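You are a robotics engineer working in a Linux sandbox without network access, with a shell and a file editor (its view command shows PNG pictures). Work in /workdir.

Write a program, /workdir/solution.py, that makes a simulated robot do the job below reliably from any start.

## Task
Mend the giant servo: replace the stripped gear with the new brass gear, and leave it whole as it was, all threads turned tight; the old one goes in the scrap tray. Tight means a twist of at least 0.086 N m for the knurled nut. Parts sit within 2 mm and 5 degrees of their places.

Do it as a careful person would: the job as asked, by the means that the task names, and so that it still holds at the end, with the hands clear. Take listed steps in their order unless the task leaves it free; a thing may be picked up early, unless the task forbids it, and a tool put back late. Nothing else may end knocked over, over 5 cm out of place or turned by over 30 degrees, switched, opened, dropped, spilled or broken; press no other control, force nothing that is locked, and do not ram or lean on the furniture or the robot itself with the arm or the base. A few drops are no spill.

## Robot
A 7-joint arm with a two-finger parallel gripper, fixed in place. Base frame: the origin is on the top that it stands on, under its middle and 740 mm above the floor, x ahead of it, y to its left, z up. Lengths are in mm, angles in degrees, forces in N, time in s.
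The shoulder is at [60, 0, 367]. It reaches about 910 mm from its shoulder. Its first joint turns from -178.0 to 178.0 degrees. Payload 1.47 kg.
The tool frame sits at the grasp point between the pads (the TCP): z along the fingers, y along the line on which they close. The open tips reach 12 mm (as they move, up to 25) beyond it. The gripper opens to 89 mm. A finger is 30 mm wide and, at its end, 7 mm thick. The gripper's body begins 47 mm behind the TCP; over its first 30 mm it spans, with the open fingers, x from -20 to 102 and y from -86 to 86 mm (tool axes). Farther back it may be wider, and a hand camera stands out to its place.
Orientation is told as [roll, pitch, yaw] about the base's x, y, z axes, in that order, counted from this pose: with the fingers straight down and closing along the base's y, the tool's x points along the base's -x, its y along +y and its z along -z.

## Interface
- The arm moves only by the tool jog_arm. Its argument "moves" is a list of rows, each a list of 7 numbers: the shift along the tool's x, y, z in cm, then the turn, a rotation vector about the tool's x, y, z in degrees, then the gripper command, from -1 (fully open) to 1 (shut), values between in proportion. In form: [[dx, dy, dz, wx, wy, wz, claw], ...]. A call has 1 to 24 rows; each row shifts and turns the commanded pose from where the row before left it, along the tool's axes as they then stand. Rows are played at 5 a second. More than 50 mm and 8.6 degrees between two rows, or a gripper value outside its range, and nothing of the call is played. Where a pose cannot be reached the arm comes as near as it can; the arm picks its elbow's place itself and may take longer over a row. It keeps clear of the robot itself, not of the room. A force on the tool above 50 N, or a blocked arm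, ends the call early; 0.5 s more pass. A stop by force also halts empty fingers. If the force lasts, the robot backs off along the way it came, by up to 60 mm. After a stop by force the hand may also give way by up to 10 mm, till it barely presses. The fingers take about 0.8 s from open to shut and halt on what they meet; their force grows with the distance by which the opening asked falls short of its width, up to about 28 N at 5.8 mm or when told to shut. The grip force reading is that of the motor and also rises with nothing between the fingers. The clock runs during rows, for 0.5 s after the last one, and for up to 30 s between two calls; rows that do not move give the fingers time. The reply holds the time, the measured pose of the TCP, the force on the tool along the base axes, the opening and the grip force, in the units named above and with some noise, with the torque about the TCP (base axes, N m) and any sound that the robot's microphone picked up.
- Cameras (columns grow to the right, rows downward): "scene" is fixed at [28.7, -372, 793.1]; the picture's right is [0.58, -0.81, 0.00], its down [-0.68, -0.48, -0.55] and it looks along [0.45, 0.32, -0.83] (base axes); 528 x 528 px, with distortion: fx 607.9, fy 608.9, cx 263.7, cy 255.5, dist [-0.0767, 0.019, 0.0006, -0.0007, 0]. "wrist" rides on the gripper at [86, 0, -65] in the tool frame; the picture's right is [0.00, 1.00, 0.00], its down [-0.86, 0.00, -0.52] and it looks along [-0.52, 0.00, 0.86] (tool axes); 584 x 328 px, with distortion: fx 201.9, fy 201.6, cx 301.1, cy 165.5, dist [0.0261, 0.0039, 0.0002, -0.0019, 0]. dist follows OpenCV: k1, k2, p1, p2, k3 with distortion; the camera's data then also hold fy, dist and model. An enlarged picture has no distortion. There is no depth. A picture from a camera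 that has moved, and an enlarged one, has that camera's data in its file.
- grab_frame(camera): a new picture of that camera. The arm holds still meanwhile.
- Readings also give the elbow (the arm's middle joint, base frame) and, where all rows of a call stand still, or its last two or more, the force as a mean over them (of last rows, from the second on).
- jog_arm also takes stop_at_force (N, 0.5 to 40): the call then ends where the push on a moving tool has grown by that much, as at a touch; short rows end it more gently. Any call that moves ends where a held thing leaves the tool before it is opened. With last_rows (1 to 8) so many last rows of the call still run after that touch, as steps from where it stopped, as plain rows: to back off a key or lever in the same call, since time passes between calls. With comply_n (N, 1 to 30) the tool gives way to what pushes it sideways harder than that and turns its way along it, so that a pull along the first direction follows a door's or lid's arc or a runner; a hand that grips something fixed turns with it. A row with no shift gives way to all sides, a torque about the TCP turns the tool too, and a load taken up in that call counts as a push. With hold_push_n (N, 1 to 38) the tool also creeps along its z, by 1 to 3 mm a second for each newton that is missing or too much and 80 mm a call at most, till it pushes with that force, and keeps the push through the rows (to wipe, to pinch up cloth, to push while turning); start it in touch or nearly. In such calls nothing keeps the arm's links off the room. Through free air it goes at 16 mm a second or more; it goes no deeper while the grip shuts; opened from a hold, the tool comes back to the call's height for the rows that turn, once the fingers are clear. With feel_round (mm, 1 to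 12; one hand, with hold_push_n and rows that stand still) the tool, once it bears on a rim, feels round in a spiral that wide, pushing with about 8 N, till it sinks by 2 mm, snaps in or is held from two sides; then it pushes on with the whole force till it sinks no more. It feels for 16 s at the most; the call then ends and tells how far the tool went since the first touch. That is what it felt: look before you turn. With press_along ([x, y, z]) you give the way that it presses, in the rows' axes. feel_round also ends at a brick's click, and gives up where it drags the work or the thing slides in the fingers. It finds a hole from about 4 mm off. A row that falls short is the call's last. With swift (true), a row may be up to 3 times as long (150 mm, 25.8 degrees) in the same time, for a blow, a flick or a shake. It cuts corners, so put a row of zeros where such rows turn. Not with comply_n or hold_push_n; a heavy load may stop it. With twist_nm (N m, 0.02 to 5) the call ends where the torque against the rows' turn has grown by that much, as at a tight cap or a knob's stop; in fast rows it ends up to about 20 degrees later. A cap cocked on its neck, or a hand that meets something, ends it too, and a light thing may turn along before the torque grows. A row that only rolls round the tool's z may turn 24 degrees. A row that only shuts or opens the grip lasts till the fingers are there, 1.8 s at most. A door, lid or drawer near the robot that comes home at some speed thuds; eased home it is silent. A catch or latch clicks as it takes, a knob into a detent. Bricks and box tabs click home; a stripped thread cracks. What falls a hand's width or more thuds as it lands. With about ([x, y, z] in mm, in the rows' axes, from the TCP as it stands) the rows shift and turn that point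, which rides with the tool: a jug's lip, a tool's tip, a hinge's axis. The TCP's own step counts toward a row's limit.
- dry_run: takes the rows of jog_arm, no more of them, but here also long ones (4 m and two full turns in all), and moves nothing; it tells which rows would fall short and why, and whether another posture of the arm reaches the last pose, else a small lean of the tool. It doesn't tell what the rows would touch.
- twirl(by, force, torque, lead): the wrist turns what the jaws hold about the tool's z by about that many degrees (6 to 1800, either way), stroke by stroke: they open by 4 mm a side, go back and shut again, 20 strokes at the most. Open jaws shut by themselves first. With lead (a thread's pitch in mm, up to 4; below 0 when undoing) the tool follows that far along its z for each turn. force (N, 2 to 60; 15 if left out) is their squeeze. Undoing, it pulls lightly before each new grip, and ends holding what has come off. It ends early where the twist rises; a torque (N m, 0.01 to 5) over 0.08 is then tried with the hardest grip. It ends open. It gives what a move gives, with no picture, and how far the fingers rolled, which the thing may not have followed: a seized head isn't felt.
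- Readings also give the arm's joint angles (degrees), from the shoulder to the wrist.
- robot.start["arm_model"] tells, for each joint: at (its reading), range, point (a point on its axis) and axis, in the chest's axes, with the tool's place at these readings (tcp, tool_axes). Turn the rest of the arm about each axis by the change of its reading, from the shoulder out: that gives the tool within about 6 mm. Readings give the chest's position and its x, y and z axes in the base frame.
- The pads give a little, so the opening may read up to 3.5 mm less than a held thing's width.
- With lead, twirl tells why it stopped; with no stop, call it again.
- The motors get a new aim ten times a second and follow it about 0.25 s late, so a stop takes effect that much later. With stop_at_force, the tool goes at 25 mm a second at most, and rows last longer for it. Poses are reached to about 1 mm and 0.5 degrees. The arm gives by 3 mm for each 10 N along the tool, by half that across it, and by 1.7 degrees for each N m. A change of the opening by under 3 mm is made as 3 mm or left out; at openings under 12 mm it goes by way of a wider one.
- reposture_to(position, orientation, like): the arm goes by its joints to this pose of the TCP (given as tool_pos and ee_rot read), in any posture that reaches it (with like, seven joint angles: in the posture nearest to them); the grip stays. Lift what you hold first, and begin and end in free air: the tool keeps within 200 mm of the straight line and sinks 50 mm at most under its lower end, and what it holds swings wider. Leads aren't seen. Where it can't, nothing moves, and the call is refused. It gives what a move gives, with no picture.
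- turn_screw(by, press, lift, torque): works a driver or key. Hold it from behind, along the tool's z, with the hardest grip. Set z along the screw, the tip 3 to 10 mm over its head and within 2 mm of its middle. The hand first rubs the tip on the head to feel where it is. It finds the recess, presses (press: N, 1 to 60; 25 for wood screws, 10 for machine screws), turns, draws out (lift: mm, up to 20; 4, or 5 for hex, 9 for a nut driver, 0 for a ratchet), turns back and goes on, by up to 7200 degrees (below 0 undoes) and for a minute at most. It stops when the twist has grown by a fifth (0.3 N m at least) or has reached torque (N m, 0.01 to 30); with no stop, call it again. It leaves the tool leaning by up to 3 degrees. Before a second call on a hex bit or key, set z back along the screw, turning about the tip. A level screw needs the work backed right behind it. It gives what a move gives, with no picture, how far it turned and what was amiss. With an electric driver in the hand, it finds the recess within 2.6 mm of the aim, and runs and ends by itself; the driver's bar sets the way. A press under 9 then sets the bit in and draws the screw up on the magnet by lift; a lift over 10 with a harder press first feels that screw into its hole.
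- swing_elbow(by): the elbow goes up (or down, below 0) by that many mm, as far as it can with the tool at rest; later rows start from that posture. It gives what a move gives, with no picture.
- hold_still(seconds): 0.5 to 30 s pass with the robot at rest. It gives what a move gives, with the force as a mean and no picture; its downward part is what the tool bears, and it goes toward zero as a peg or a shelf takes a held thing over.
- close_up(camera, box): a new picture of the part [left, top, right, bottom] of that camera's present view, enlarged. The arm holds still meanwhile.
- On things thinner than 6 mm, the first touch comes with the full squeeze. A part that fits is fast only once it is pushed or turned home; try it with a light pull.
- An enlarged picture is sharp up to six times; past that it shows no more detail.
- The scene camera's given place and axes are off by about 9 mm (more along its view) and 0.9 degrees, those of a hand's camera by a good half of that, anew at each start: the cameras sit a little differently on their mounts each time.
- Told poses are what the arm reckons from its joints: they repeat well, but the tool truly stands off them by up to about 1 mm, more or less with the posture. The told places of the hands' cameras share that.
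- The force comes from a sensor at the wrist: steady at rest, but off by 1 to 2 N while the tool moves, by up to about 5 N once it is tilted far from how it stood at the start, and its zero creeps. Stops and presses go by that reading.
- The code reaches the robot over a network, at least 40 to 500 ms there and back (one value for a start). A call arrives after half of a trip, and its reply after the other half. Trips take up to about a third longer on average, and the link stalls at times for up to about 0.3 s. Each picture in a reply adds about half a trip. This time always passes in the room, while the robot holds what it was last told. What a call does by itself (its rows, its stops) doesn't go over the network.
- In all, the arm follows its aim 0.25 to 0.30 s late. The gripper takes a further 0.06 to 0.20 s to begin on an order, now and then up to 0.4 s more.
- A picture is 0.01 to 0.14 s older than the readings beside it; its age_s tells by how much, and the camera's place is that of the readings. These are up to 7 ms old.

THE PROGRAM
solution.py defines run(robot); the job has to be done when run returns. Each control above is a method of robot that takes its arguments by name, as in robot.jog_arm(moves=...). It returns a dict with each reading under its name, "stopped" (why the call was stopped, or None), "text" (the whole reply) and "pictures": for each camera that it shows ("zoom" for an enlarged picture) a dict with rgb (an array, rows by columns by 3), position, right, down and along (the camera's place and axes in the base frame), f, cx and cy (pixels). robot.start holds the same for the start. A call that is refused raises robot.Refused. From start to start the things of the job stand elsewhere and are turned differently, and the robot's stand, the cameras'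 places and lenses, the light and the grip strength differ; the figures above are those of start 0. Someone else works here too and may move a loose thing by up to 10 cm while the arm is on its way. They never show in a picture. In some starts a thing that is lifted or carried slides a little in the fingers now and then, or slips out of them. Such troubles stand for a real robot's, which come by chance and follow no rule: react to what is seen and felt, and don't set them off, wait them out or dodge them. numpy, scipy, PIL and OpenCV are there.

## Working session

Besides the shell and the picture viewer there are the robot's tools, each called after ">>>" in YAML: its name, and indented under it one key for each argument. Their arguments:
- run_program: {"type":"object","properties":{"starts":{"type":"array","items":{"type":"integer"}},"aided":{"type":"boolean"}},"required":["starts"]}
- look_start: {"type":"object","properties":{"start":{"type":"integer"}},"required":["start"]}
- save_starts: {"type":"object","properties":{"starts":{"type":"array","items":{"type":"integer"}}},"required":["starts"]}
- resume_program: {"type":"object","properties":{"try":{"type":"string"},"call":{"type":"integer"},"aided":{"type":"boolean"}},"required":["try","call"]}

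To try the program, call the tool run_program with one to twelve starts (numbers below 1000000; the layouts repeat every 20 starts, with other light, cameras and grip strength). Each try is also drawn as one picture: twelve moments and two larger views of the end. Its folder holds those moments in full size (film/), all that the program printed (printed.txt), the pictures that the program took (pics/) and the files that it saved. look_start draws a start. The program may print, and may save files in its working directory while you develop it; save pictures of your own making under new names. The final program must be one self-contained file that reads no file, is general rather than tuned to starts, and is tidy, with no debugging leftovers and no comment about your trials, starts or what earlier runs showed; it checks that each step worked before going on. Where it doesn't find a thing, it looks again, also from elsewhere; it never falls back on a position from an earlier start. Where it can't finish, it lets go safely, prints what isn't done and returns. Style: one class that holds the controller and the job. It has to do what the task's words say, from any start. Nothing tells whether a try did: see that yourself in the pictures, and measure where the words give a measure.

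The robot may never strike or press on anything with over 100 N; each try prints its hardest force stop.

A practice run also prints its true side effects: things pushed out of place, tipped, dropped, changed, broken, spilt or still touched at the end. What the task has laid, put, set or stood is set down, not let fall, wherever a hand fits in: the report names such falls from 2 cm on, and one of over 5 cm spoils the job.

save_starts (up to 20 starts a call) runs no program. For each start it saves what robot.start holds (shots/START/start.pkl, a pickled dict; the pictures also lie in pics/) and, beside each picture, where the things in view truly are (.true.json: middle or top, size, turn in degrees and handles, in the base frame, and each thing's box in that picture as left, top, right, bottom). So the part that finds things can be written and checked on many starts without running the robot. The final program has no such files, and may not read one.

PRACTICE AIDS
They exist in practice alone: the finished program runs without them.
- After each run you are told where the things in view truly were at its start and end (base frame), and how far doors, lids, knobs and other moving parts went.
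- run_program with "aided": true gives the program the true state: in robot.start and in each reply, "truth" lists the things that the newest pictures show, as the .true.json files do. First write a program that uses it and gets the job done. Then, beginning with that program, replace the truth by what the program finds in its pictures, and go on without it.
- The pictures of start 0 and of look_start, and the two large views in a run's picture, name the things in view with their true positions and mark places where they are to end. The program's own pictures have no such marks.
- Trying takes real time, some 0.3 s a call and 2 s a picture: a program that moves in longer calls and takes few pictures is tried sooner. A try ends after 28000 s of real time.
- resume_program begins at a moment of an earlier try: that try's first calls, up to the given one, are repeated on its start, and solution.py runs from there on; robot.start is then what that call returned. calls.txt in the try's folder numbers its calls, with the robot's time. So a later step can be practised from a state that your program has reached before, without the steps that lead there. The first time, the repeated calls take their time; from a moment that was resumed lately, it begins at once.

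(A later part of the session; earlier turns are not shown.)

```bash
cd /workdir && sed -n 420,880p main.py
```

```text
    like = np.minimum(colour @ part.colour / norm(part.colour) ** 2, 1.2) * ~tinted(colour, TRAY)
    return like.astype(np.float32)


def hand_points(gap):
    """Points on the fingers, under the gripper's body and along the wrist's slim side, in the tool's frame."""
    fingers = [grid(np.linspace(-17, 17, 7), np.outer([-1, 1], gap / 2 + np.linspace(-3, 9 + 0.8 * up, 4)).ravel(),
                    [FINGER_REACH - up]) for up in (0, 12, 24, 40)]
    wrist = [grid([-28 if up < 100 else -55], spread(60 if up < 190 else 100, 20), [-up]) for up in range(60, 320, 18)]
    return np.vstack(fingers), grid(np.linspace(-28, 110, 11), np.linspace(-94, 94, 13), [-45]), np.vstack(wrist)


# --------------------------------------------------------------------------------------- job

class ServoMender:
    """Drives the arm and the wrist camera through the repair."""

    def __init__(self, robot):
        self.robot = robot
        self.claw = -1.0
        self.sounds = ''
        self.bias = np.eye(4)   # takes the tool's readings to the frame in which the camera's place is told
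        self.take(robot.start)
        self.correction = np.eye(4)
        self.camera = new_view(robot.start['pictures']['wrist'], self.correction)
        self.mount = inv(self.tool) @ self.camera.told
        self.servo = None       # the servo's frame
        self.survey = []        # wide views from high up
        self.table = None       # the table's colour
        self.tab = None         # a mounting tab in the servo's frame, as a landmark
        self.seats = {part.name: frame(part.seat) for part in PARTS}
        self.stands = {}        # where the tray and the pin board were last seen
        self.blocked = []       # places and yaws at which the hand did not get down
        self.poses = {}         # where each part was last seen
        self.part = None        # the part in the fingers
        self.held = None        # its pose in the tool's frame

    # ------------------------------------------------------------------------------- motion

    def take(self, reply):
        """Keep the readings of a reply."""
        self.reply = reply
        turn = Rotation.from_euler('xyz', reply['ee_rot'], degrees=True).as_rotvec(degrees=True)
        self.tool = self.bias @ frame(reply['tool_pos'], turn) @ hand_at(0, 0, 0, 0)
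        self.sounds += str(reply.get('heard', ''))

    def jog(self, rows, **options):
        """Play rows of a shift (mm) and a turn; false if the arm stopped early."""
        moves = [[float(v) for v in (*np.divide(row[:3], 10), *row[3:], self.claw)] for row in rows]
        for first in range(0, len(moves), 24):
            self.take(self.robot.jog_arm(moves=moves[first:first + 24], **options))
            if self.part and (self.reply['finger_gap'] < 3 or self.emptied()):
                self.lose()
            if self.reply['stopped']:
                return False
        return True

    def emptied(self):
        return 'left the tool' in (self.reply['stopped'] or '')

    def lose(self):
        """The part has left the pads: note where, and get the fingers clear of it."""
        part = self.part
        self.remember(part, self.tool @ self.held)
        self.let_go(part)
        self.rise_to(max(CRUISE, self.tool[2, 3]), 10)
        raise RuntimeError(f'the {part.name} slipped out of the fingers')

    def rest(self):
        self.take(self.robot.hold_still(seconds=0.5))

    def set_jaws(self, gap):
        self.claw = float(np.clip(1 - 2 * gap / JAW_TRAVEL, -1, 1))

    def grip(self, gap):
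        self.set_jaws(gap)
        self.jog([np.zeros(6)])

    def wrist_angle(self):
        return self.reply['joint angles'][6]

    def move(self, goal, step=40.0, **options):
        """Go straight to a pose, rolling whichever way the wrist allows; false if stopped."""
        start, change = self.tool, inv(self.tool) @ goal
        swing = wrap(bearing_of(goal) - bearing_of(start))
        roll = yaw_of(change)
        if abs(self.wrist_angle() + swing + roll) > 180:
            roll -= 360 * np.sign(self.wrist_angle() + swing + roll)
        lean = turn_of(upright(0, 0, 0, -roll) @ change)
        count = int(max(norm(change[:3, 3]) / step, (abs(roll) + norm(lean)) / 8.4)) + 1
        way = [frame(share * change[:3, 3], (0, 0, share * roll)) @ frame(turn=share * lean)
               for share in np.linspace(0, 1, count + 1)]
        steps = [inv(before) @ after for before, after in zip(way, way[1:])]
        if self.jog([(*row[:3, 3], *turn_of(row)) for row in steps], **options):
            return True
        return self.emptied() and self.move(goal, step, **options)

    def rise_to(self, height, step=30.0, **options):
        return self.move(raised(self.tool, height - self.tool[2, 3]), step, **options)

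    def travel(self, goal):
        """Go to a pose by way of a safe height."""
        level = max(CRUISE, goal[2, 3])
        if self.tool[2, 3] < CRUISE - 5:
            self.rise_to(CRUISE)
        self.move(raised(goal, level - goal[2, 3]))
        if goal[2, 3] < level:
            self.move(goal, 25)

    def raise_elbow(self):
        self.take(self.robot.swing_elbow(by=200))

    def straighten(self):
        """Bring the arm back to its plain posture if it has drifted: with the wrist flipped it reaches less far."""
        if abs(self.reply['joint angles'][4]) > 25:
            self.raise_elbow()
        twist, bend = self.reply['joint angles'][4:6]
        if bend < 0 or abs(twist) > 70:
            note('FLIPPED', np.array(self.reply['joint angles']))  # DEV
            pose, bearing = self.tool, bearing_of(self.tool)
            self.rise_to(HIGH)
            self.move(hand_at(*polar(450, bearing), HIGH + 100, yaw_of(pose)))
            plain = [bearing, 0, 0, 100, 0, 80, np.clip(wrap(bearing + 180 - yaw_of(pose)), -170, 170)]
            with suppress(self.robot.Refused):
                self.take(self.robot.reposture_to(position=self.reply['tool_pos'], orientation=self.reply['ee_rot'],
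                                                  like=[float(angle) for angle in plain]))
            self.move(raised(pose, HIGH - pose[2, 3]))

    def lean_to(self, lean):
        """Lean the hand where it is, in stages, keeping the elbow up and so clear of the things round it."""
        place, yaw = self.tool[:3, 3], yaw_of(self.tool)
        now = np.degrees(np.arcsin(self.tool[2, 0]))
        for stage in np.linspace(now, lean, int((abs(lean - now) + 20) / 24) + 1)[1:]:
            self.move(hand_at(*place, yaw, stage))
            self.raise_elbow()

    def withdraw(self):
        """Rise to the cruising height and stand the hand straight."""
        self.rise_to(max(CRUISE, self.tool[2, 3]))
        self.lean_to(0)

    def roll(self, angle, step=23.0, **options):
        """Turn about the tool's own axis; false if stopped."""
        count = int(abs(angle) / step) + 1
        return self.jog([(0, 0, 0, 0, 0, angle / count)] * count, **options)

    # ------------------------------------------------------------------------------ looking

    def wide(self):
        return new_view(self.robot.grab_frame(camera='wrist')['pictures']['wrist'], self.correction)

    def zoom(self, point, half):
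        """An enlarged wrist view that shows at least half (mm) on all sides of a point."""
        self.camera.pose = self.tool @ self.mount @ self.correction
        size = np.array(self.camera.light.shape[1::-1], float)
        box = size * np.clip(half * scale_at(self.camera, point) / size[1], 1 / 12, 0.49)
        middle = np.clip(project(self.camera, point), box, size - box)
        reply = self.robot.close_up(camera='wrist', box=[float(v) for v in (*(middle - box), *(middle + box))])
        return new_view(reply['pictures']['zoom'], self.correction)

    def horn_guesses(self):
        """Places where the horn may be, the likeliest first; then more, as the wrist camera looks round."""
        start = raised(self.tool, max(0, HIGH + 50 - self.tool[2, 3]))
        views = [new_view(self.robot.start['pictures'][name], np.eye(4)) for name in ('scene', 'wrist')]
        for wrist in (0, 120, -120, None):
            spots = sorted((spot for view in views for spot in red_spots(view)), key=lambda spot: -spot[0])
            yield from (place for _, place in spots[:3])
            if wrist is not None:
                self.move(start, 20, stop_at_force=10)
                self.roll(wrist - self.wrist_angle(), 8, stop_at_force=10)
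                views = [new_view(self.robot.grab_frame(camera='scene')['pictures']['scene'], np.eye(4)), self.wide()]

    def find_servo(self):
        """Find the horn, then the way that the servo's housing lies under it."""
        for x, y, _ in self.horn_guesses():
            facing = np.degrees(np.arctan2(y, x)) + 180
            yaw = facing + np.clip(wrap(yaw_of(self.tool) - facing), -150, 150)
            self.move(hand_at(x, y, HIGH, yaw), 20, stop_at_force=10)
            view = self.zoom(np.array([x, y, 82]), 40)
            spots = [place for _, place in red_spots(view) if norm(place[:2] - (x, y)) < 45] or [(x, y, 80)]
            sights = [on_level(view, project(view, spots[0]), 80 + lift) for lift in spread(24, 6)]
            horn, score = max((locate(view, HORN, upright(*(sight - [0, 0, 6])), 7) for sight in sights),
                              key=lambda entry: entry[1])
            note('horn', horn, score)  # DEV
            if score < SURE:
                continue
            horn, _ = refine(view, HORN, horn, (0, 1, 2, 5))
            self.calibrate([(view, horn, 0.6)])
            x, y = self.poses[HORN.name][:2, 3]
            self.servo, score = locate(self.zoom(np.array([x, y, 40]), 85), HOUSING, upright(x, y, 0), 3)
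            note('housing', self.servo, score)  # DEV
            if score > 0.25:
                return view, horn
        raise RuntimeError('the servo was not found')

    def calibrate(self, sightings):
        """Fit the camera's true mounting and the horn's place to sightings: (view, horn as seen, its doubt)."""
        holes = np.c_[HORN_HOLES, np.full(12, HORN.height)]
        pixels = [project(view, apply(horn, holes)) for view, horn, _ in sightings]

        def errors(values):
            model = apply(upright(*values[6:8], HORN.seat[2], values[8]), holes)
            terms = [values[:3] / 5, values[3:6] / 0.8]
            for (view, _, doubt), seen in zip(sightings, pixels):
                trial = Record(**{**vars(view), 'pose': view.told @ frame(values[:3], values[3:6])})
                off = (on_level(trial, seen, model[0, 2]) - model)[:, :2]
                terms += [off.mean(0) / doubt, (off - off.mean(0)).ravel() * 2 / doubt]
            return np.concatenate(terms)

        last = sightings[-1][1]
        values = least_squares(errors, [0] * 6 + [*last[:2, 3], yaw_of(last)]).x
        note('calib', values, norm(errors(values)))  # DEV
        self.correction = frame(values[:3], values[3:6])
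        self.poses[HORN.name] = upright(*values[6:8], HORN.seat[2], values[8])

    def align(self, stations):
        """Fit the camera's told mounting and the bias of the readings to pairs of tool and camera poses."""
        rows = np.vstack([np.c_[tool[:3, :3], np.eye(3, 2)] for tool, _ in stations])
        values = np.linalg.lstsq(rows, np.hstack([(told - tool)[:3, 3] for tool, told in stations]), rcond=None)[0]
        turns = Rotation.from_matrix([(inv(tool) @ told)[:3, :3] for tool, told in stations])
        self.mount = frame(values[:3], turns.mean().as_rotvec(degrees=True))
        self.bias = frame((*values[3:], 0))
        self.tool = self.bias @ self.tool
        note('align', values)  # DEV

    def work_yaw(self):
        """The hand's yaw at the servo: jaws across the housing, wrist near the middle of its range."""
        outward = self.servo[:2, 0] @ self.servo[:2, 3] > 0
        return yaw_of(self.servo) + 180 * outward

    def get_bearings(self):
        """Find the servo, survey the table round it and calibrate the camera on the horn's holes."""
        sightings, stations = [(*self.find_servo(), 0.6)], []
        for wrist in np.sign(self.wrist_angle()) * np.array([120, -120, 0]):
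            self.roll(wrist - self.wrist_angle())
            self.survey.append(self.wide())
        for height, roll, doubt in ((175, 0, 0.3), (118, 0, 0.15), (118, 100, 0.1), (118, -200, 0.1), (118, 100, 0.15)):
            horn = self.poses[HORN.name]
            if roll:
                self.roll(roll)
            else:
                self.move(hand_at(*horn[:2, 3], height, self.work_yaw()), 30)
            self.rest()
            reach = 18 if len(sightings) < 2 else 7
            view = self.zoom(apply(horn, (0, 0, 8)), 17 + reach)
            stations.append((self.tool, view.told))
            seen, score = locate(view, HORN, horn, reach, (-8, -4, 0, 4, 8), 4)
            note('sight', seen, score)  # DEV
            if score > SURE:
                sightings.append((view, refine(view, HORN, seen, range(6))[0], doubt))
                self.calibrate(sightings)
        if len(sightings) < 5:
            raise RuntimeError('the horn could not be measured')
        self.align(stations)
        for view in self.survey:
            view.pose = view.told @ self.correction
        post = self.poses[HORN.name][:2, 3]
        self.servo = upright(*post, 0, yaw_of(self.servo))
        outward = abs(wrap(self.work_yaw() - yaw_of(self.servo))) > 90
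        tab = upright(53.5, 0, 34.5) if outward else upright(-21.5, 0, 34.5, 180)
        near = self.zoom(apply(self.servo @ tab, (0, 0, 0)), 22)
        self.move(hand_at(*post, 175, self.work_yaw()))
        housing, score = refine(self.zoom(apply(self.servo, (16, 0, 50)), 70), HOUSING, self.servo, (0, 1, 5))
        self.servo = upright(*post, 0, yaw_of(housing))
        note('servo', self.servo, score)  # DEV
        tab, score = locate(near, TAB, self.servo @ tab, 3)
        self.tab = inv(self.servo) @ tab
        note('tab', self.tab, score)  # DEV
        self.seats[HORN.name] = inv(self.servo) @ self.poses[HORN.name]
        self.poses = {part.name: self.home(part) for part in PARTS if part is not BRASS}
        around = apply(self.servo, circle([70, 95, 120], 36))
        colours = np.vstack([sample(view.light, project(view, around)) for view in self.survey])
        self.table = np.median(colours[colours[:, 1] > np.percentile(colours[:, 1], 40)], 0)
        for view in self.survey:
            self.note_stands(view)
        spots = sorted((spot for view in self.survey for spot in self.spots(view, BRASS)), key=lambda spot: -spot[0])
        note('table', self.table, 'brass spots', *[np.array([s, *p]) for s, p in spots[:6]])  # DEV
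        if spots:
            self.poses[BRASS.name] = upright(*spots[0][1], 0)

    def resight(self):
        """Renew the servo's place by its landmark, since the arm's reckoning shifts with its posture."""
        tab = self.servo @ self.tab
        seen, score = locate(self.zoom(tab[:3, 3], 22), TAB, tab, 2.5)
        note('resight', (seen - tab)[:2, 3], score)  # DEV
        if score > SURE:
            self.servo = seen @ inv(self.tab)

    def home(self, part):
        return self.servo @ self.seats[part.name]

    def remember(self, part, pose):
        """Note where a loose part is, whichever way up."""
        self.poses[part.name] = upright(*apply(pose, waist(part))[:2], 0, yaw_of(pose)) @ frame((-part.grip[0], 0, 0))

    def neighbours(self, part):
        """The other loose parts, each with the pose of its middle."""
        return [(other, self.poses[other.name] @ frame((other.grip[0], 0, 0))) for other in PARTS
                if other is not part and other.name in self.poses and self.poses[other.name][2, 3] < 20]

    # ---------------------------------------------------------------------------- the table

    def against_table(self, view):
        """Each pixel's red and blue tint and brightness, less the table's."""
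        if 'colour' not in view.fields:
            light = cv2.GaussianBlur(view.light, (0, 0), 0.8) - self.table
            view.fields['colour'] = np.dstack([tint(light), light[..., 1]]).astype(np.float32)
        return view.fields['colour']

    def bare(self, view):
        """1 where a view shows the bare table."""
        if 'bare' not in view.fields:
            colour = self.against_table(view)
            mask = (abs(colour[..., :2]) < (0.08, 0.11)).all(2) & (colour[..., 2] > -1.0)
            mask = cv2.morphologyEx(mask.astype(np.float32), cv2.MORPH_CLOSE, disc(1))
            view.fields['bare'] = cv2.morphologyEx(mask, cv2.MORPH_OPEN, disc(2))
        return view.fields['bare']

    def ground(self, view):
        """1 where a view shows the table, the tray or the pin board."""
        colour = self.against_table(view)
        return np.maximum(self.bare(view), tinted(colour, TRAY) | tinted(colour, BOARD))

    def low(self, view):
        """1 where a view shows what the gripper's body clears: the ground, the servo's plate or the dark floor."""
        if 'low' not in view.fields:
            places, dark = footprints(view), self.against_table(view)[..., 2] < -1
            floor = dark & ~finger_zone(view) & (norm(places[..., :2], axis=2) > 300)
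            view.fields['low'] = np.maximum(self.ground(view), floor | inside(self.servo, PLATE_BOX, places, 15))
        return view.fields['low']

    def unseen(self, views, points, mask):
        """The share of each row of points that none of the views shows against this mask of theirs."""
        return 1 - np.max([sample(mask(view), project(view, points)) for view in views], 0).mean(-1)

    def top_view(self, view, image, z):
        """An image of a view laid out on the height z, 1.5 mm to the pixel, and each pixel's place."""
        steps = spread(450, 1.5)
        places = (self.servo[:3, 3] + grid(steps, steps, [z])).reshape(len(steps), len(steps), 3)
        return sample(image, project(view, places)), places

    def note_stands(self, view):
        """Know the tray and the pin board by colour and size where a view shows them whole; gives those it shows."""
        shown = {}
        for thing in (TRAY, BOARD):
            colour, places = self.top_view(view, self.against_table(view), thing.level)
            mask = cv2.morphologyEx(tinted(colour, thing).astype(np.uint8), cv2.MORPH_OPEN, disc(2))
            for contour in cv2.findContours(mask, cv2.RETR_EXTERNAL, cv2.CHAIN_APPROX_SIMPLE)[0]:
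                centre, size, yaw = cv2.minAreaRect(places[contour[:, 0, 1], contour[:, 0, 0], :2].astype(np.float32))
                if max(abs(np.sort(size)[::-1] - thing.size)) < 16:
                    shown[thing.name] = (thing, upright(*centre, 0, yaw + 90 * (size[0] < size[1])))
        note('stands', *[value for name, (_, pose) in shown.items() for value in (name, pose)])  # DEV
        self.stands.update(shown)
        return shown

    def level_at(self, x, y):
        """The height of what a part at this place lies on."""
        for thing, pose in self.stands.values():
            if (abs(apply(inv(pose), (x, y, 0))[:2]) < np.divide(thing.size, 2)).all():
                return thing.floor
        return PLATE_BOX[1][2] * inside(self.servo, PLATE_BOX, (x, y, 0))

    def spots(self, view, part, before=()):
        """Patches of a part's colour and size in a wide view, as (promise, place); new ones count double."""
        colour = self.against_table(view)
        like = likeness(colour, part) * ~(finger_zone(view) & (colour[..., 2] < -0.8))
        was_free = np.max([sample(self.ground(old), project(old, footprints(view))) for old in before] or 1, 0)
        both, places = self.top_view(view, np.dstack([like * was_free, like / 2]).astype(np.float32), 0.7 * part.height)
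        like = cv2.morphologyEx(both, cv2.MORPH_TOPHAT, disc(part.width * 0.75)).max(2)
        like = cv2.GaussianBlur(cv2.morphologyEx(like, cv2.MORPH_OPEN, disc(part.width / 7)), (0, 0), part.width / 8)
        peaks = (like == cv2.dilate(like, disc(12))) & (like > 0.15)
        around = circle(part.radius + 25, 24)
        found = []
        for place, strength in zip(places[peaks], like[peaks]):
            if norm(place[:2]) < REACH and self.unseen(self.survey, place * [1, 1, 0] + around, self.ground) < 0.65:
                room = 1.4 - self.unseen([view], place + around, self.ground)
                found.append((strength * room * self.vacancy(part, place), place[:2]))
        return [spot for spot in found if spot[0] > 0]

    def vacancy(self, part, place):
        """How well a part could lie at a place: not within the servo, and hardly where another part was seen."""
        if inside(self.servo, SERVO_BOXES[1], place):
            return 0.0
        return 0.4 if any(norm(place[:2] - pose[:2, 3]) < other.width / 2 + 3 for other, pose in self.neighbours(part)) else 1.0

    def crowding(self, part, hand, shifts, gap, views):
        """How ill the open hand fits at each of these shifts of its pose; 0 where all is known to be free."""
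        fingers, body, wrist = (apply(hand, points) + shifts[:, None] for points in hand_points(gap))
        leaning = tilt_of(hand) < 150
        points = np.concatenate([fingers, body, wrist] if leaning else [fingers, body], 1)
        boxes = [(self.servo, box) for box in SERVO_BOXES]
        boxes += [(pose, box) for thing, pose in self.stands.values() for box in thing.boxes]
        for other, pose in self.neighbours(part):
            half = np.array([other.radius, other.width / 2, 0])
            boxes.append((pose, (-half, half + [0, 0, other.height + self.level_at(*pose[:2, 3])])))
        hits = sum(inside(pose, box, points, 1.0).sum(1) for pose, box in boxes)
        cost = np.sqrt(hits) + 2 * self.unseen(views, fingers, self.bare) + 5 * self.unseen(self.survey + views, body, self.low)
        return cost + 5 * self.unseen(self.survey, wrist, self.low) if leaning else cost

    def look_over(self, x, y, ahead=0.0, used=()):
        """Bring the hand over a place, or ahead of it so that the camera is, at a yaw with room and not yet used."""
        yaws = yaw_of(self.tool) + np.array([0, 45, -45, 90, -90, 135, -135, 180])
        hands = [hand_at(x, y, CRUISE, yaw) @ frame((-ahead, 0, 0)) for yaw in yaws]
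        costs = [self.unseen(self.survey, apply(hand, hand_points(0)[1]), self.low) + 0.02 * k
                 + 0.4 * sum(max(0, 1 - abs(wrap(yaw_of(hand) - yaw)) / 100) for yaw in used)
                 for k, hand in enumerate(hands)]
        self.travel(hands[np.argmin(costs)])

    # ------------------------------------------------------------------------ finding parts

    def guesses(self, part):
        """Where a part was last seen; then what wide views from several places suggest; then the servo's plate."""
        home = self.home(part)
        last = self.poses.get(part.name)
        if last is not None:
            if not self.on_servo(part, last) and norm((last - home)[:2, 3]) < 30:
                yield home
            yield last
        last = (home if last is None else last)[:2, 3]
        to_origin, tried = frame((-part.grip[0], 0, 0)), []
        for place, turn in ((last, 0), (last, 180), *((home[:2, 3], turn) for turn in (90, -90, 180, 0))):
            self.rise_to(HIGH)
            self.move(hand_at(*place, HIGH, self.work_yaw() + turn) @ frame((-40, 0, 0)))
            view = self.wide()
            self.note_stands(view)
            spots = self.spots(view, part, self.survey)
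            spots.sort(key=lambda spot: -spot[0] / np.hypot(180, norm(spot[1] - last)))
            note('spots', *[np.array([s, *p]) for s, p in spots[:6]])  # DEV
            for spot in [spot for _, spot in spots if all(norm(spot - other) > 10 for other in tried)][:3]:
                tried.append(spot)
                yield upright(*spot, 0) @ to_origin
        for place in apply(self.servo, np.vstack([grid(spread(54, 27) + 16, [-28, 28], [0]), grid([-44, 76], [0], [0])])):
            yield upright(*place) @ to_origin

    def on_servo(self, part, pose):
        return norm(pose[:2, 3] - self.home(part)[:2, 3]) < 5 and pose[2, 3] > part.seat[2] - 3

    def glance(self, part):
        """The pose of a part on its pin or post, as one view shows it; None if it does not."""
        home = self.home(part)
        view = self.zoom(apply(home, (*part.grip[:2], 0.7 * part.height)), part.radius + 7)
        pose, score = locate(view, part, home, 0.6, np.arange(-1, 9, 0.4), 3 if part is COVER else 180)
        note('on servo', part.name, pose, score, 'rel', inv(home) @ pose)  # DEV
        return pose if score > LIKELY else None

    def see_on_servo(self, part):
        """The pose of a part on its pin or post, seen from up to three sides; None if it is not there."""
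        hand, pose = self.tool, self.glance(part)
        for turn in (50, -50):
            if pose is None:
                self.move(hand @ upright(0, 0, 0, turn))
                pose = self.glance(part)
                self.move(hand)
        return pose

    def credit(self, part, pose, views):
        """From 0 to 1: whether a part could lie in this pose, and whether the views show its colour there."""
        middle = waist(part)
        core = apply(pose, middle + circle(0.3 * part.width, 18))
        colour = max(likeness(sample(self.against_table(view), project(view, core)), part).mean() for view in views)
        note('colour', colour)  # DEV
```

```bash
cd /workdir && sed -n 880,1320p main.py
```

```text
        note('colour', colour)  # DEV
        return np.clip(colour / 0.3, 0, 1) * self.vacancy(part, apply(pose, middle))

    def stood(self, part, sightings):
        """The pose of an upright part from sightings of it."""
        x, y, z = crossing(sightings, (0, 0, part.height)) - (0, 0, part.height)
        level = self.level_at(x, y)
        note('stood', np.array([x, y, z]), level, len(sightings))  # DEV
        return upright(x, y, level if abs(z - level) < 2.5 else max(z, 0), yaw_of(sightings[0][1]))

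    def examine(self, part, guess):
        """How a loose part lies near a guess, and the match: seen from two sides if plainly upright, else three."""
        middle, levels, views, yaws = apply(guess, waist(part)), (0, TRAY.floor, BOARD.floor), [], []

        def look():
            self.look_over(*middle[:2], used=yaws)
            yaws.append(yaw_of(self.tool))
            views.append(self.zoom(middle, part.radius + 14))
            return views[-1]

        standing, score = locate(look(), part, guess, 36 if part is COVER else 13, (0, 7))
        pose, fit = lie_of(views, part, middle[:2], levels)
        note('examine', part.name, standing, score, 'lie', pose, fit)  # DEV
        if score < SURE and fit * self.credit(part, pose, views) < FAINT - 0.05:
            return pose, 0
        middle = apply(standing if score > SURE else pose, waist(part))
        if score * self.credit(part, standing, views) > SURE + 0.15 and tilt_of(pose) < 5:
            again, confirmed = locate(look(), part, standing, 7, swing=6)
            if confirmed > SURE:
                return self.stood(part, list(zip(views, (standing, again)))), score
        while len(views) < 3:
            look()
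        pose, score = lie_of(views, part, middle[:2], levels)
        note('examine3', part.name, pose, apply(pose, waist(part)), score, np.array(yaws))  # DEV
        if tilt_of(pose) < 5:
            found = sorted(((view, *locate(view, part, pose, 3)) for view in views), key=lambda entry: -entry[2])
            score = found[0][2] - (SURE - LIKELY)
            pose = self.stood(part, [found[0][:2]] + [entry[:2] for entry in found[1:] if entry[2] > LIKELY])
        return pose, score * self.credit(part, pose, views)

    def find(self, part):
        """The pose of a part, with the hand left over it."""
        self.set_jaws(part.width + 12)
        self.straighten()
        best, lead = None, FAINT
        for guess in self.guesses(part):
            if self.on_servo(part, guess):
                x, y, z = apply(guess, (part.grip[0], 0, part.height + 35))
                self.travel(hand_at(x, y, max(CRUISE - 12, z), self.work_yaw()))
                self.resight()
                pose = self.see_on_servo(part)
                if pose is not None:
                    self.poses[part.name] = self.home(part)
                    return pose
                continue
            pose, score = self.examine(part, guess)
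            score /= 1 + sum(norm(apply(pose, waist(part)) - at) < 6 for at, _ in self.blocked) / 8
            if score > lead:
                best, lead = pose, score
            if score > LIKELY:
                break
        else:
            if best is None:
                raise RuntimeError(f'the {part.name} was not found')
            self.look_over(*apply(best, waist(part))[:2])
        self.remember(part, best)
        return best

    # ------------------------------------------------------------------------ moving parts

    def plan_grasp(self, part, pose, view):
        """The hand's pose and opening with the most room round a loose part.

        A part that has fallen over is taken across its axis, so that leaning the hand can stand it up.
        """
        solid, middle, axis = apply(pose, hull(part)), apply(pose, waist(part)), pose[:3, 2]
        cv2.fillConvexPoly(self.bare(view), cv2.convexHull(project(view, middle + 1.2 * (solid - middle)).astype(np.int32)), 1)
        heading = np.degrees(np.arctan2(pose[1, 0], pose[0, 0]))
        if tilt_of(pose) < 5:
            usual, period = heading + self.work_yaw() - yaw_of(self.home(part)), 360 if part is HORN else part.period or 1
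            lean, centred, depth = 0, 0, part.grip[2] - waist(part)[2]
        else:
            usual, period = heading + 90, 1
            lean, centred, depth = (LEANS[0], 11, 19.5) if part is HORN and axis[2] < -0.9 else (0, -8, 19.5)
        offsets, options = np.array([-11, -8, -4, 0, 4, 8, 11]), []
        for turn in range(0, 360, 90 if part is COVER else 6):
            yaw = usual + turn
            hand = hand_at(*middle, yaw, lean) @ frame((0, 0, -depth))
            gap = 2 * abs(apply(inv(hand), solid)[:, 1]).max() + 12
            shifts = -np.outer(offsets, hand[:3, 0])
            tips = (apply(hand, [(-15, 0, FINGER_REACH), (15, 0, FINGER_REACH)]) + shifts[:, None])[..., 2].min(1)
            shifts[:, 2] += np.maximum(0, solid[:, 2].min() + 1.5 - tips)
            toward, askew, _ = axis @ hand_at(0, 0, 0, yaw)[:3, :3]
            costs = (self.crowding(part, hand, shifts, gap, [view]) + abs(offsets - centred) / 12
                     + 2 * np.sqrt(abs(askew)) + 1.3 * (toward < -0.1) + 1.5 * (part is COVER and turn % 180 > 0)
                     + abs(wrap(yaw - yaw_of(self.tool))) / 900 + abs(wrap(turn, period)) / 300
                     + sum(norm(at - middle) < 6 and abs(wrap(yaw - turn, 180)) < 25 for at, turn in self.blocked))
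            options.append((costs.min(), frame(shifts[costs.argmin()]) @ hand, gap))
        cost, hand, gap = min(options, key=lambda option: option[0])
        note('costs', np.array([[round(yaw_of(h)), round(c, 1)] for c, h, _ in options[::1 if part is COVER else 5]]).T)  # DEV
        note('plan', pose, 'hand', hand, 'middle in hand', apply(inv(hand), middle), 'gap', gap, 'cost', cost)  # DEV
        return hand, gap

    def approach(self, part, pose):
        """Bring the open hand close over a loose part; gives the part's pose and the hand's pose for the grip."""
        view = self.wide()
        self.note_stands(view)
        hand, gap = self.plan_grasp(part, pose, view)
        self.set_jaws(gap)
        self.travel(raised(hand, apply(pose, hull(part))[:, 2].max() + 38 - hand[2, 3]))
        sight = np.linspace(apply(pose, waist(part)), (self.tool @ self.mount)[:3, 3], 30)
        if tilt_of(pose) > 5 or inside(self.servo, SERVO_BOXES[1], sight).any():
            return pose, hand
        view = self.zoom(apply(pose, (part.grip[0], 0, 0.7 * part.height)), part.radius + 7)
        seen, score = locate(view, part, pose, 4, swing=6)
        note('near', seen, score)  # DEV
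        if score < LIKELY:
            raise RuntimeError(f'the {part.name} is not where it was seen')
        return seen, frame(apply(seen, part.grip) - apply(pose, part.grip)) @ hand

    def pick(self, part, pose):
        """Grip a part that has been found, and lift it."""
        note('=== pick', part.name)  # DEV
        fitted = self.on_servo(part, pose)
        if fitted:
            pose = upright(*self.home(part)[:2, 3], max(part.seat[2], pose[2, 3] - 1), yaw_of(pose))
            goal = hand_at(*apply(pose, part.grip), self.work_yaw())
            if part is OUTPUT or part is STRIPPED:
                self.seats[part.name] = upright(*part.seat, yaw_of(pose) - yaw_of(self.servo))
                self.seats[BRASS.name] = self.seats[STRIPPED.name]
        else:
            pose, goal = self.approach(part, pose)
        reached = self.move(raised(goal, 6), 5, stop_at_force=4) and self.move(goal, 3, stop_at_force=4)
        if reached:
            self.grip(0)
        gap, span = self.reply['finger_gap'], np.ptp(apply(inv(goal) @ pose, hull(part))[:, 1])
        if not reached or gap < 5 or (tilt_of(pose) < 5 and abs(gap - span) > 3):
            self.blocked.append((apply(pose, waist(part)), yaw_of(goal)))
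            if reached:
                self.let_go(part)
            self.withdraw()
            raise RuntimeError(f'the {part.name} could not be gripped')
        if fitted and part is NUT:
            pose = raised(self.home(NUT), self.unscrew(pose[2, 3] - part.seat[2]))
        self.part, self.held = part, inv(self.tool) @ pose
        self.held[1, 3] -= apply(self.held, waist(part))[1]
        self.rise_to(self.tool[2, 3] + (part.entry + 3 if fitted else 12), 6)
        self.withdraw()
        self.inspect(part)

    def askew(self):
        """Whether the held part is far from upright in the straight hand, or is the cover held by its ends."""
        return tilt_of(self.held) < 168 or (self.part is COVER and abs(self.held[1, 1]) < 0.7)

    def inspect(self, part):
        """Measure how an upright part sits in the fingers."""
        if self.askew():
            return
        view = self.zoom(apply(self.tool @ self.held, (*part.grip[:2], 0.7 * part.height)), part.radius + 8)
        tool = view.told @ inv(self.mount)
        pose, score = locate(view, part, tool @ self.held, 7, swing=4 if part is COVER else 180)
        slid, better = refine(view, part, pose, range(6))
        note('in hand', part.name, 'was', self.held[:3, 3], 'now', (inv(tool) @ pose)[:3, 3], 'yaw', yaw_of(pose) - yaw_of(tool @ self.held), score, 'full', (inv(tool) @ slid)[:3, 3], turn_of(inv(tool) @ slid @ inv(inv(tool) @ pose)), better)  # DEV
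        if better > score + 0.12:
            pose, score = slid, better
        if score > SURE:
            self.held = inv(tool) @ pose

    def set_down(self, part, hand, level, lean=0.0):
        """Lower the held part until it stands on this level, and let go."""
        self.travel(hand)
        self.inspect(part)
        self.lean_to(lean)
        lowest = apply(self.tool, np.vstack([apply(self.held, hull(part)), hand_points(0)[0]]))[:, 2].min()
        landing = self.tool[2, 3] + level - lowest
        if self.rise_to(landing + 6, 5, stop_at_force=4):
            self.rise_to(landing - 8, 1.6, stop_at_force=2.5)
        note('set down', self.tool @ self.held, 'lean', lean, 'landing', landing, self.reply['joint angles'])  # DEV
        if self.tool[2, 3] > landing + 10:
            self.blocked.append((hand[:3, 3], yaw_of(hand)))
            self.withdraw()
            raise RuntimeError(f'something was in the way of the {part.name}')
        self.remember(part, self.tool @ self.held)
        self.let_go(part)
        self.withdraw()

    def let_go(self, part):
        self.part = None
        self.grip(max(part.width, self.reply['finger_gap']) + 12)

    def free_spot(self, part, lean, views):
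        """The best hand pose for laying a part down, as far as these views show, and what speaks against it."""
        places = apply(self.servo, grid(spread(180, 12) + 16, spread(180, 12), [part.grip[2]]))
        reach = part.radius + 22 + abs(lean) / 5
        patch = circle(np.linspace(0, 1, 5), 24)
        ground = places[:, None] * [1, 1, 0]
        faults = 20 * self.unseen(views, ground + reach * patch, self.bare) + (abs(norm(places[:, :2], axis=1) - 490) > 155)
        for other, pose in self.neighbours(part):
            faults += norm(places[:, :2] - pose[:2, 3], axis=1) < reach + other.radius + 10
        faults += sum(norm(places[:, :2] - at[:2], axis=1) < 30 for at, _ in self.blocked)
        liking = sum(norm(places[:, :2] - pose[:2, 3], axis=1) for pose in (self.servo, self.tool)) / 800
        liking += self.unseen(self.survey, ground + 70 * patch, self.bare)
        sideways = bearing_of(self.servo) + np.array([-100, -80, -60, 60, 80, 100])
        gap, options = self.reply['finger_gap'] + 12, []
        for yaw in sideways if lean > 30 else self.work_yaw() + np.array([0, 90, -90]):
            hands = [hand_at(0, 0, 0, yaw, lean)] + [hand_at(0, 0, 0, yaw + 180)] * int(lean < 0)
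            fault = faults + sum(self.crowding(part, hand, places, gap, views) for hand in hands)
            best = np.argmin(fault + liking)
            options.append((fault[best] + liking[best] + abs(wrap(yaw - self.work_yaw())) / 400, fault[best],
                            hand_at(*places[best, :2], CRUISE, yaw)))
        _, fault, hand = min(options, key=lambda option: option[0])
        note('spot', hand, fault)  # DEV
        return hand, fault

    def park(self, part):
        """Lay the held part on a free patch of the table, which is looked at first, as near upright as may be."""
        toward, _, along = self.held[:3, 2]
        lean = np.clip(wrap(np.degrees(np.arctan2(toward, -along)) - 20) + 20, *LEANS) * self.askew()
        hand, _ = self.free_spot(part, lean, self.survey)
        for _ in range(3):
            self.travel(hand @ frame((-40, 0, 0)))
            hand, fault = self.free_spot(part, lean, [self.wide()])
            if fault < 0.5 + abs(lean) / 100:
                break
        self.set_down(part, hand, 0, lean)

    def take_off(self, part):
        """Take a part off the servo and lay it aside."""
        if self.part is None:
            self.pick(part, self.find(part))
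        self.park(part)
        return True

    def find_tray(self):
        """The tray's pose, seen from right over it, and that view."""
        for turn in (None, 0, 90, -90, 180):
            if turn is not None:
                self.rise_to(HIGH)
                self.move(hand_at(*self.servo[:2, 3], HIGH, self.work_yaw() + turn))
            self.note_stands(self.wide())
            yaws = []
            while TRAY.name in self.stands and len(yaws) < 2:
                self.look_over(*self.stands[TRAY.name][1][:2, 3], 40, yaws)
                view = self.wide()
                if TRAY.name in self.note_stands(view):
                    return self.stands[TRAY.name][1], view
                yaws.append(yaw_of(self.tool))
        raise RuntimeError('the scrap tray was not found')

    def scrap(self, part):
        """Set a part down in the tray; true once it is seen to lie there."""
        if self.part is None:
            pose = self.find(part)
            if not self.on_servo(part, pose):
                middle = apply(pose, waist(part))
                view = self.zoom(middle, part.radius + 14)
                colour = sample(self.against_table(view), project(view, middle + circle(part.radius + 5, 36)))
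                note('green', tinted(colour, TRAY).mean())  # DEV
                if tinted(colour, TRAY).mean() > 0.6:
                    return True
            self.pick(part, pose)
        tray, view = self.find_tray()
        place = np.array([[*tray[:2, 3], TRAY.floor + part.grip[2]]])
        yaw = min(yaw_of(self.tool) + np.arange(0, 360, 15), key=lambda yaw: (
            self.crowding(part, hand_at(0, 0, 0, yaw), place, part.width + 12, [view])[0]
            + abs(wrap(yaw - yaw_of(self.tool))) / 900))
        self.set_down(part, hand_at(*tray[:2, 3], CRUISE, yaw), TRAY.floor)
        return False

    # ------------------------------------------------------------------------------ fitting

    def fitting_pose(self, part):
        """The tool pose that puts the held part in its place, with the hand as near its usual yaw as may be."""
        home = self.home(part)
        spare = wrap(self.work_yaw() - yaw_of(home @ inv(self.held)))
        if part is HORN:
            spare = spare - np.clip(spare, -110, 110)
        turn = part.period * round(spare / part.period) if 0 < part.period < 360 else spare * (part.period == 0)
        return home @ upright(0, 0, THREAD_START * (part is NUT), turn) @ inv(self.held)

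    def lower_onto(self, part, aside):
        """Lower the held part onto its pin or post, feeling for it where it catches; true once it is down.

        A part that has slid in the fingers is down before the hand is, so one that seems stuck is looked at.
        """
        goal = frame((*aside, 0)) @ self.fitting_pose(part)
        entry, slack = part.entry - THREAD_START * (part is NUT), 3.6 if part is COVER else 1.2
        for lift in (5, 3, 2, 1.5, 1):
            if not self.move(raised(goal, entry + lift), 5, stop_at_force=4):
                break
            self.rest()
            if lift < 3 and norm((self.tool - goal)[:2, 3]) < 0.4:
                break
        note('aim', (self.tool - goal)[:3, 3], 'yaw', yaw_of(self.tool) - yaw_of(goal))  # DEV
        for attempt in range(4):
            self.rise_to(goal[2, 3] - 2, 1.8, stop_at_force=5 if attempt else 3)
            left = self.tool[2, 3] - goal[2, 3]
            note('down', (self.tool - goal)[:3, 3])  # DEV
            if left > entry + 3 or norm((self.tool - goal)[:2, 3]) > 3:
                break
            seen = self.glance(part) if attempt and left > slack else None
            if left < slack or (seen is not None and (seen - goal @ self.held)[2, 3] < slack):
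                return True
            self.jog([np.zeros(6)] * 8, hold_push_n=5, feel_round=2 + attempt)
        return False

    def mount_part(self, part):
        """Bring the held part down to its seat, aiming a little aside if it does not go; true once it is down."""
        for aside in polar(np.array([0, 0, 1.3, 1.3, 1.3]), np.arange(5) * 120):
            if self.askew():
                break
            self.travel(raised(self.fitting_pose(part), 108 - part.seat[2] - THREAD_START * (part is NUT)))
            self.resight()
            self.inspect(part)
            if not self.askew() and self.lower_onto(part, aside):
                return True
            self.rise_to(self.tool[2, 3] + 20, 6)
        return False

    def fit(self, part):
        """Put a part in its place on the servo; true once it is seen to sit there."""
        if self.part is None:
            self.pick(part, self.find(part))
        if not self.mount_part(part):
            self.park(part)
            return False
        self.part, self.poses[part.name] = None, self.home(part)
        if part is NUT:
            self.tighten()
        self.let_go(part)
        self.rise_to(max(CRUISE - 12, part.seat[2] + part.height + 35))
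        pose = self.see_on_servo(part)
        if part is COVER and pose is not None and pose[2, 3] < part.seat[2] + 4.5:
            self.press_cover()
        elif pose is None or pose[2, 3] > part.seat[2] + 2.5:
            raise RuntimeError(f'the {part.name} is not seated')
        return True

    def press_cover(self):
        """Press on the cover's top with both fingertips until it snaps home."""
        self.set_jaws(17)
        for along in (16, 20, 12):
            above = hand_at(*apply(self.servo, (along, 0, 72 + FINGER_REACH + 6)), self.work_yaw())
            self.move(raised(above, 22))
            self.move(above, 5, stop_at_force=4)
            self.rise_to(above[2, 3] - 12, 1.5, stop_at_force=3)
            for force in (14, 22, 30, 37):
                if 'snap' not in self.sounds:
                    self.jog([np.zeros(6)] * 8, hold_push_n=force, comply_n=2)
            self.rise_to(self.tool[2, 3] + 12, 3)
            self.rise_to(CRUISE - 12)
            if 'snap' in self.sounds:
                return
        raise RuntimeError('the gear cover did not snap home')

    # ------------------------------------------------------------------------------ the nut

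    def regrip(self, wrist, lift):
        """Take the nut anew, with the wrist at this angle, where it stands so far over its seat."""
        self.grip(NUT.width + 9)
        self.roll(wrist - self.wrist_angle())
        self.move(hand_at(*self.servo[:2, 3], NUT.seat[2] + NUT.grip[2] + lift, yaw_of(self.tool)))
        self.grip(0)

    def comes_free(self):
        """Whether a light pull lifts the nut; if not, the hand goes back down."""
        height = self.tool[2, 3]
        if self.rise_to(height + 6, 1.2, stop_at_force=4):
            return True
        self.rise_to(height)
        return False

    def unscrew(self, lift):
        """Undo the gripped nut, which stands so far over its seat, and draw it off; gives its new lift."""
        for _ in range(14):
            height = self.tool[2, 3]
            if lift > THREAD_START - 0.8 and self.comes_free():
                return THREAD_START + self.tool[2, 3] - height
            if self.wrist_angle() < -60:
                self.regrip(STROKE, lift)
            turn = self.wrist_angle() + STROKE
            self.roll(-turn)
            lift = min(THREAD_START, lift + PITCH * turn / 360)
        self.let_go(NUT)
        raise RuntimeError('the nut did not come off')

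    def tighten(self):
        """Screw the gripped nut down, then wring it until the jaws slip, and measure the twist."""
        lift = THREAD_START
        if norm(self.held[:2, 3]) > 1.5:
            self.regrip(-STROKE, lift)
        for _ in range(14):
            turn = STROKE - self.wrist_angle()
            if not self.roll(turn, 20, twist_nm=0.07):
                self.regrip(-70, lift)
                idle, twists = self.reply['wrist_torque'][2], []
                for _ in range(14):
                    self.roll(9, 5)
                    twists.append(self.reply['wrist_torque'][2] - max(0, idle))
                note('twists', np.array(twists), idle)  # DEV
                if sorted(twists)[-2] > 1.25 * TIGHT:
                    return
            else:
                lift = max(0, lift - PITCH * turn / 360)
            self.regrip(-STROKE, lift)
        self.let_go(NUT)
        raise RuntimeError('the nut did not come tight')

    # ------------------------------------------------------------------------------ the job

    def persist(self, step, part):
        """Repeat a step until its checks pass."""
        for _ in range(TRIES):
            self.sounds = ''
            try:
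                if step(part):
                    return
            except RuntimeError as setback:
                note('SETBACK', setback)  # DEV
                print(f'Setback: {setback}.')
        raise RuntimeError(f'the {part.name} could not be brought to its place')

    def stand_clear(self):
        """Lay down whatever is held and raise the hand."""
        for _ in range(TRIES):
            if self.part is not None:
                with suppress(RuntimeError):
                    self.park(self.part)
        self.rise_to(max(CRUISE + 60, self.tool[2, 3]))

    def mend(self):
        """Do the job; if it cannot be done, say what is left."""
        steps = [(self.take_off, part, f'take off the {part.name}') for part in (NUT, HORN, COVER, OUTPUT)]
        steps += [(self.scrap, STRIPPED, 'put the stripped gear in the scrap tray')]
        steps += [(self.fit, part, f'fit the {part.name}') for part in (BRASS, OUTPUT, COVER, HORN, NUT)]
        steps += [(self.scrap, STRIPPED, 'see that the stripped gear is in the scrap tray')]
        try:
            self.get_bearings()
            while steps:
                self.persist(*steps[0][:2])
                steps.pop(0)
```

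```bash
cd /workdir && sed -n 1320,1330p main.py; cat dev.py; echo ------; cat xrun.py; echo ------; cat build.sh; echo -----; cat edlib.py; echo ----; cat lg.sh; echo ---; cat brief.py; ls; ls tries 2>/dev/null | tail -5
```

```text
                steps.pop(0)
            print('The servo is mended.')
        except (RuntimeError, self.robot.Refused) as failure:
            note('GAVE UP', failure)  # DEV
            print(f'Stopped: {failure}. Not done: {", ".join(text for _, _, text in steps)}.')
        self.stand_clear()


def run(robot):
    ServoMender(robot).mend()


import time as _time
_T0 = _time.time()
def _fmt(a):
    if isinstance(a, np.ndarray) and a.shape == (4, 4):
        return '[%.2f %.2f %.2f | %.1f t%.1f]' % (*a[:3, 3], yaw_of(a), tilt_of(a))
    if isinstance(a, np.ndarray):
        return str(np.round(a, 2).tolist())
    if isinstance(a, (float, np.floating)):
        return '%.3f' % a
    return str(a)
def note(*a):
    with open('log.txt', 'a') as f:
        print(*map(_fmt, a), file=f)
class Spy:
    def __init__(s, r):
        s._r = r; s.start = r.start; s.Refused = r.Refused; s.n = 0; s.truth = {}; s.see(r.start)
    def see(s, r):
        for t in r.get('truth') or []:
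            if 'centre' in t:
                k = (t['centre'], t['yaw'], t['tilt'])
                if s.truth.get(t['name'], {}).get('k') != k:
                    note('        T', t['name'], *k)
                s.truth[t['name']] = dict(t, k=k)
    def __getattr__(s, name):
        def call(**kw):
            r = getattr(s._r, name)(**kw); s.n += 1
            if 'tool_pos' in r and name not in ('grab_frame',):
                ex = {k: v for k, v in r.items() if k in ('heard', 'the tool went since the first touch', 'fingers rolled')}
                o = {k: v for k, v in kw.items() if k != 'moves'}
                note('    #%d' % s.n, r['time'], name[:3], len(kw.get('moves', ())), o or '', r['tool_pos'], r['ee_rot'], 'F', r.get('mean force', r['wrist_force']), 'Tz', r['wrist_torque'][2],
                     'gap', r['finger_gap'], r['finger_force'], 'J7', r['joint angles'][6], 'E', r['elbow'][2], ex or '', (r['stopped'] or '')[:110], 'SHORT' if 'short' in r['text'] else '')
            else:
                note('    #%d' % s.n, name, kw.get('camera', ''), 'real %.0f' % (_time.time() - _T0), r['text'][:300] if name == 'dry_run' else '')
            s.see(r)
            return r
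        return call
------

def run(robot):
    ServoMender(Spy(robot)).mend()
------
# build.sh [driver]  -> solution.py with dev logging;  build.sh final -> clean file
if [ "$1" = final ]; then grep -v '# DEV$' main.py > solution.py; else cat main.py dev.py ${1:-xrun.py} > solution.py; fi
python3 -m py_compile solution.py
-----
s=open('main.py').read()
def rep(a,b):
    global s
    assert s.count(a)==1,(s.count(a),a)
    s=s.replace(a,b)
def between(a,b,new):
    global s
    assert s.count(a)==1,(s.count(a),a)
    i=s.index(a); j=s.index(b,i)
    s=s[:i]+new+s[j:]
def save(): open('main.py','w').write(s)
----
# lg.sh run_start [grep -v pattern]
grep -v 'T leaflet\|T small\|T pin\|T motor' runs/$1/log.txt | sed -e 's/\([0-9]\)00 /\1 /g' -e 's/stopped in row/row/' -e 's/the force on the tool changed by as much as was asked.*/FORCE/' -e "s/'stop_at_force'/saf/" | cut -c1-${2:-230}
---
import re,sys,glob
for f in sorted(glob.glob('runs/%s*/log.txt'%sys.argv[1])):
    out=[]; t=0; E=999
    for l in open(f):
        m=re.match(r'\s+#\d+ ([\d.]+) ',l)
        if m: t=float(m[1])
        m=re.search(r' E ([\d.]+)',l)
        if m: E=min(E,float(m[1]))
        if l.startswith('FOUND'):
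            m=re.match(r'FOUND (.*?) (\[.*?\]) (\S+) truth \((\[.*?\]), \S+ (\S+)\)',l)
            if not m: out.append('F?'); continue
            import numpy as np
            e=np.linalg.norm((np.array(eval(m[2]))-eval(m[4]))[:2]); tl=float(m[3]); tt=float(m[5])
            out.append('%.0f'%tl+('(true %.0f)'%tt if abs(tl-tt)>6 else '')+('!%.0fmm'%e if e>4 else ''))
        elif l.startswith('set down'): out.append('>L%s'%re.search(r'lean (\S+?)\.',l)[1])
        elif l.startswith('SETBACK'): out.append('[%s]'%' '.join(l.split()[-4:]))
        elif l.startswith('RESULT'): out.append('= %s t%.0f\n  '%(l.split()[1],t))
        elif 'T leaflet' in l: out.append('LEAF')
        elif 'was blocked' in l: out.append('BLOCKED')
        elif 'SHORT' in l: out.append('SHORT')
    print(f[5:-8],'min elbow',E,'\n  ',*out)
__pycache__
brief.py
build.sh
d1.py
d2.py
dev.py
e1.py
e2.py
e3.py
e4.py
e5.py
e6.py
edit1.py
edit2.py
edit3.py
edit4.py
edit5.py
edit6.py
edlib.py
g1.py
g2.py
ik.py
last.sh
lg.sh
lib0.py
logs.py
main.py
main_v1.py
main_v2.py
main_v3.py
main_v4.py
main_v5.py
main_v6.py
mont.py
my
ov.py
pics
r1.py
r2.py
r3.py
r4.py
r5.py
r6.py
r7.py
r8.py
runs
shots
show.py
slips.py
solution.py
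start0
t1.py
t10.py
t11.py
t12.py
t13.py
t14.py
t15.py
t16.py
t17.py
t18.py
t19.py
t2.py
t20.py
t21.py
t22.py
t3.py
t4.py
t5.py
t6.py
t7.py
t8.py
t9.py
tools.py
v.sh
v0.py
vis.py
x1.py
xrun.py
```

```bash
cd /workdir && ls runs | tail -14; bash lg.sh 033_85 200 | grep -v '^    #' | head -40; ls runs/033_85/pics | head -40
```

```text
032_start82
032_start83
033_start84
033_start85
033_start86
033_start87
033_start88
033_start89
033_start90
033_start91
033_start92
033_start93
033_start97
033_start98grep: runs/033_85/log.txt: No such file or directory
ls: cannot access 'runs/033_85/pics': No such file or directory
```

```bash
cd /workdir && bash lg.sh 033_91 220 | awk '/=== pick gear cover/{n++} n==2' | head -70
```

```text
grep: runs/033_91/log.txt: No such file or directory
```

```bash
cd /workdir && bash lg.sh 033_start85 200 | head -60; ls runs/033_start85/pics | head -40
```

```text
        T brass gear [495.0, -21.0, 8.0] -89.0 0
        T round servo horn [414.0, -102.0, 78.0] 0.0 0
        T gear cover [430.0, -102.0, 60.0] 0.0 0
        T knurled nut [414.0, -102.0, 87.0] 0.0 0
        T scrap tray [430.0, 98.0, 13.0] 0.0 0
    #1 9.3 jog 24 {saf: 10} [411.8, 49.9, 292.2] [-0.2, -0.2, 158.8] F [-0.1, 0.3, 0.2] Tz -0.010 gap 88.8 0.1 J7 25.5 E 660.0   
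    #2 16.2 jog 17 {saf: 10} [434.1, -101.7, 300.0] [0.2, 0.2, 16.8] F [0.0, 0.1, 0.2] Tz 0.0 gap 88.8 0.1 J7 144.2 E 662.9   
    #3 close_up wrist real 13 
horn [405.03 -106.38 80.00 | -0.4 t0.0] 0.605
calib [-0.01, -2.97, 4.95, 0.21, -0.02, -0.01, 404.07, -106.77, -0.43] 1.266
    #4 close_up wrist real 17 
housing [403.28 -106.82 0.00 | -0.6 t0.0] 0.797
    #5 20.2 jog 2  [434.0, -101.7, 300.0] [0.1, -0.3, 41.2] F [-0.1, -0.1, 0.0] Tz 0.0 gap 88.8 0.0 J7 120.1 E 664.2   
    #6 grab_frame wrist real 19 
    #7 23.6 jog 11  [433.8, -101.5, 299.6] [-0.1, -0.1, -78.7] F [-0.2, 0.0, 0.0] Tz -0.010 gap 88.8 0.0 J7 -113.2 E 663.8   
    #8 grab_frame wrist real 23 
    #9 25.8 jog 5  [433.6, -101.7, 299.6] [-0.1, -0.2, 167.5] F [0.0, 0.1, 0.4] Tz -0.010 gap 88.8 0.1 J7 -2.3 E 663.9   
    #10 grab_frame wrist real 26 
    #11 28.1 jog 5  [405.2, -107.2, 175.4] [-0.1, -0.1, 179.9] F [0.0, -0.3, 0.3] Tz -0.010 gap 88.8 0.1 J7 -16.8 E 662.9   
    #12 29.4 hol 0 {'seconds': 0.5} [405.1, -107.1, 175.6] [0.0, -0.1, 179.9] F [-0.05, -0.33, 0.13] Tz -0.010 gap 88.8 0.1 J7 -16.7 E 663.0   
    #13 close_up wrist real 29 
sight [422.08 -101.98 66.00 | 1.8 t0.0] 0.261
    #14 33.1 jog 2  [404.0, -106.8, 117.2] [0.0, 0.2, 179.3] F [-0.6, 0.1, -0.1] Tz 0.010 gap 88.8 0.0 J7 -17.8 E 653.1   
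    #15 34.4 hol 0 {'seconds': 0.5} [404.2, -106.9, 117.7] [0.0, 0.4, 179.3] F [-0.4, -0.06, 0.19] Tz -0.010 gap 88.8 0.0 J7 -17.8 E 653.1   
    #16 close_up wrist real 38 
sight [423.58 -101.15 70.00 | -9.4 t0.0] 0.242
    #17 38.6 jog 5  [403.7, -106.7, 117.7] [-0.1, 0.1, 79.3] F [0.0, 0.0, 0.0] Tz -0.010 gap 88.8 0.0 J7 80.8 E 653.0   
    #18 39.9 hol 0 {'seconds': 0.5} [403.7, -106.7, 117.5] [-0.1, 0.1, 79.3] F [0.03, -0.08, 0.0] Tz 0.0 gap 88.8 0.0 J7 80.6 E 653.0   
    #19 close_up wrist real 45 
sight [413.69 -115.04 74.00 | -0.2 t0.0] 0.473
calib [-0.87, 4.07, 9.37, -0.68, -0.15, -0.16, 416.83, -104.81, -0.15] 2.532
    #20 45.1 jog 9  [404.1, -107.2, 117.6] [0.3, 0.1, -80.4] F [0.1, 0.1, 0.3] Tz -0.010 gap 88.8 0.2 J7 -116.6 E 653.0   
    #21 46.4 hol 0 {'seconds': 0.5} [404.1, -107.1, 117.7] [0.3, 0.1, -80.7] F [0.01, -0.05, 0.09] Tz -0.010 gap 88.8 0.2 J7 -116.3 E 653.0   
    #22 close_up wrist real 55 
sight [411.83 -102.58 74.00 | -0.3 t0.0] 0.721
calib [1.13, 5.44, 9.6, -0.45, 0.06, -0.54, 414.54, -103.17, 0.22] 4.966
    #23 49.1 jog 5  [403.5, -106.6, 117.4] [0.3, 0.3, 179.1] F [0.0, -0.3, -0.1] Tz 0.0 gap 88.8 0.0 J7 -16.9 E 653.0   
    #24 50.4 hol 0 {'seconds': 0.5} [403.5, -106.6, 117.5] [0.3, 0.3, 179.4] F [-0.22, -0.3, -0.03] Tz -0.010 gap 88.8 0.0 J7 -17.2 E 653.0   
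    #25 close_up wrist real 60 
sight [414.40 -102.79 74.00 | 0.1 t0.0] 0.764
calib [1.19, 5.4, 9.61, -0.46, 0.06, -0.55, 414.51, -103.1, 0.22] 5.512
GAVE UP the horn could not be measured
    #26 52.6 jog 3  [403.7, -107.1, 195.6] [0.3, 0.5, 179.4] F [-0.1, 0.1, 0.1] Tz -0.010 gap 88.8 0.0 J7 -15.4 E 663.9   
000_scene.json
000_scene.png
000_wrist.json
000_wrist.png
005_zoom.json
005_zoom.png
006_zoom.json
006_zoom.png
008_wrist.json
008_wrist.png
011_wrist.json
011_wrist.png
013_wrist.json
013_wrist.png
017_zoom.json
017_zoom.png
021_zoom.json
021_zoom.png
025_zoom.json
025_zoom.png
029_zoom.json
029_zoom.png
033_zoom.json
033_zoom.png
```

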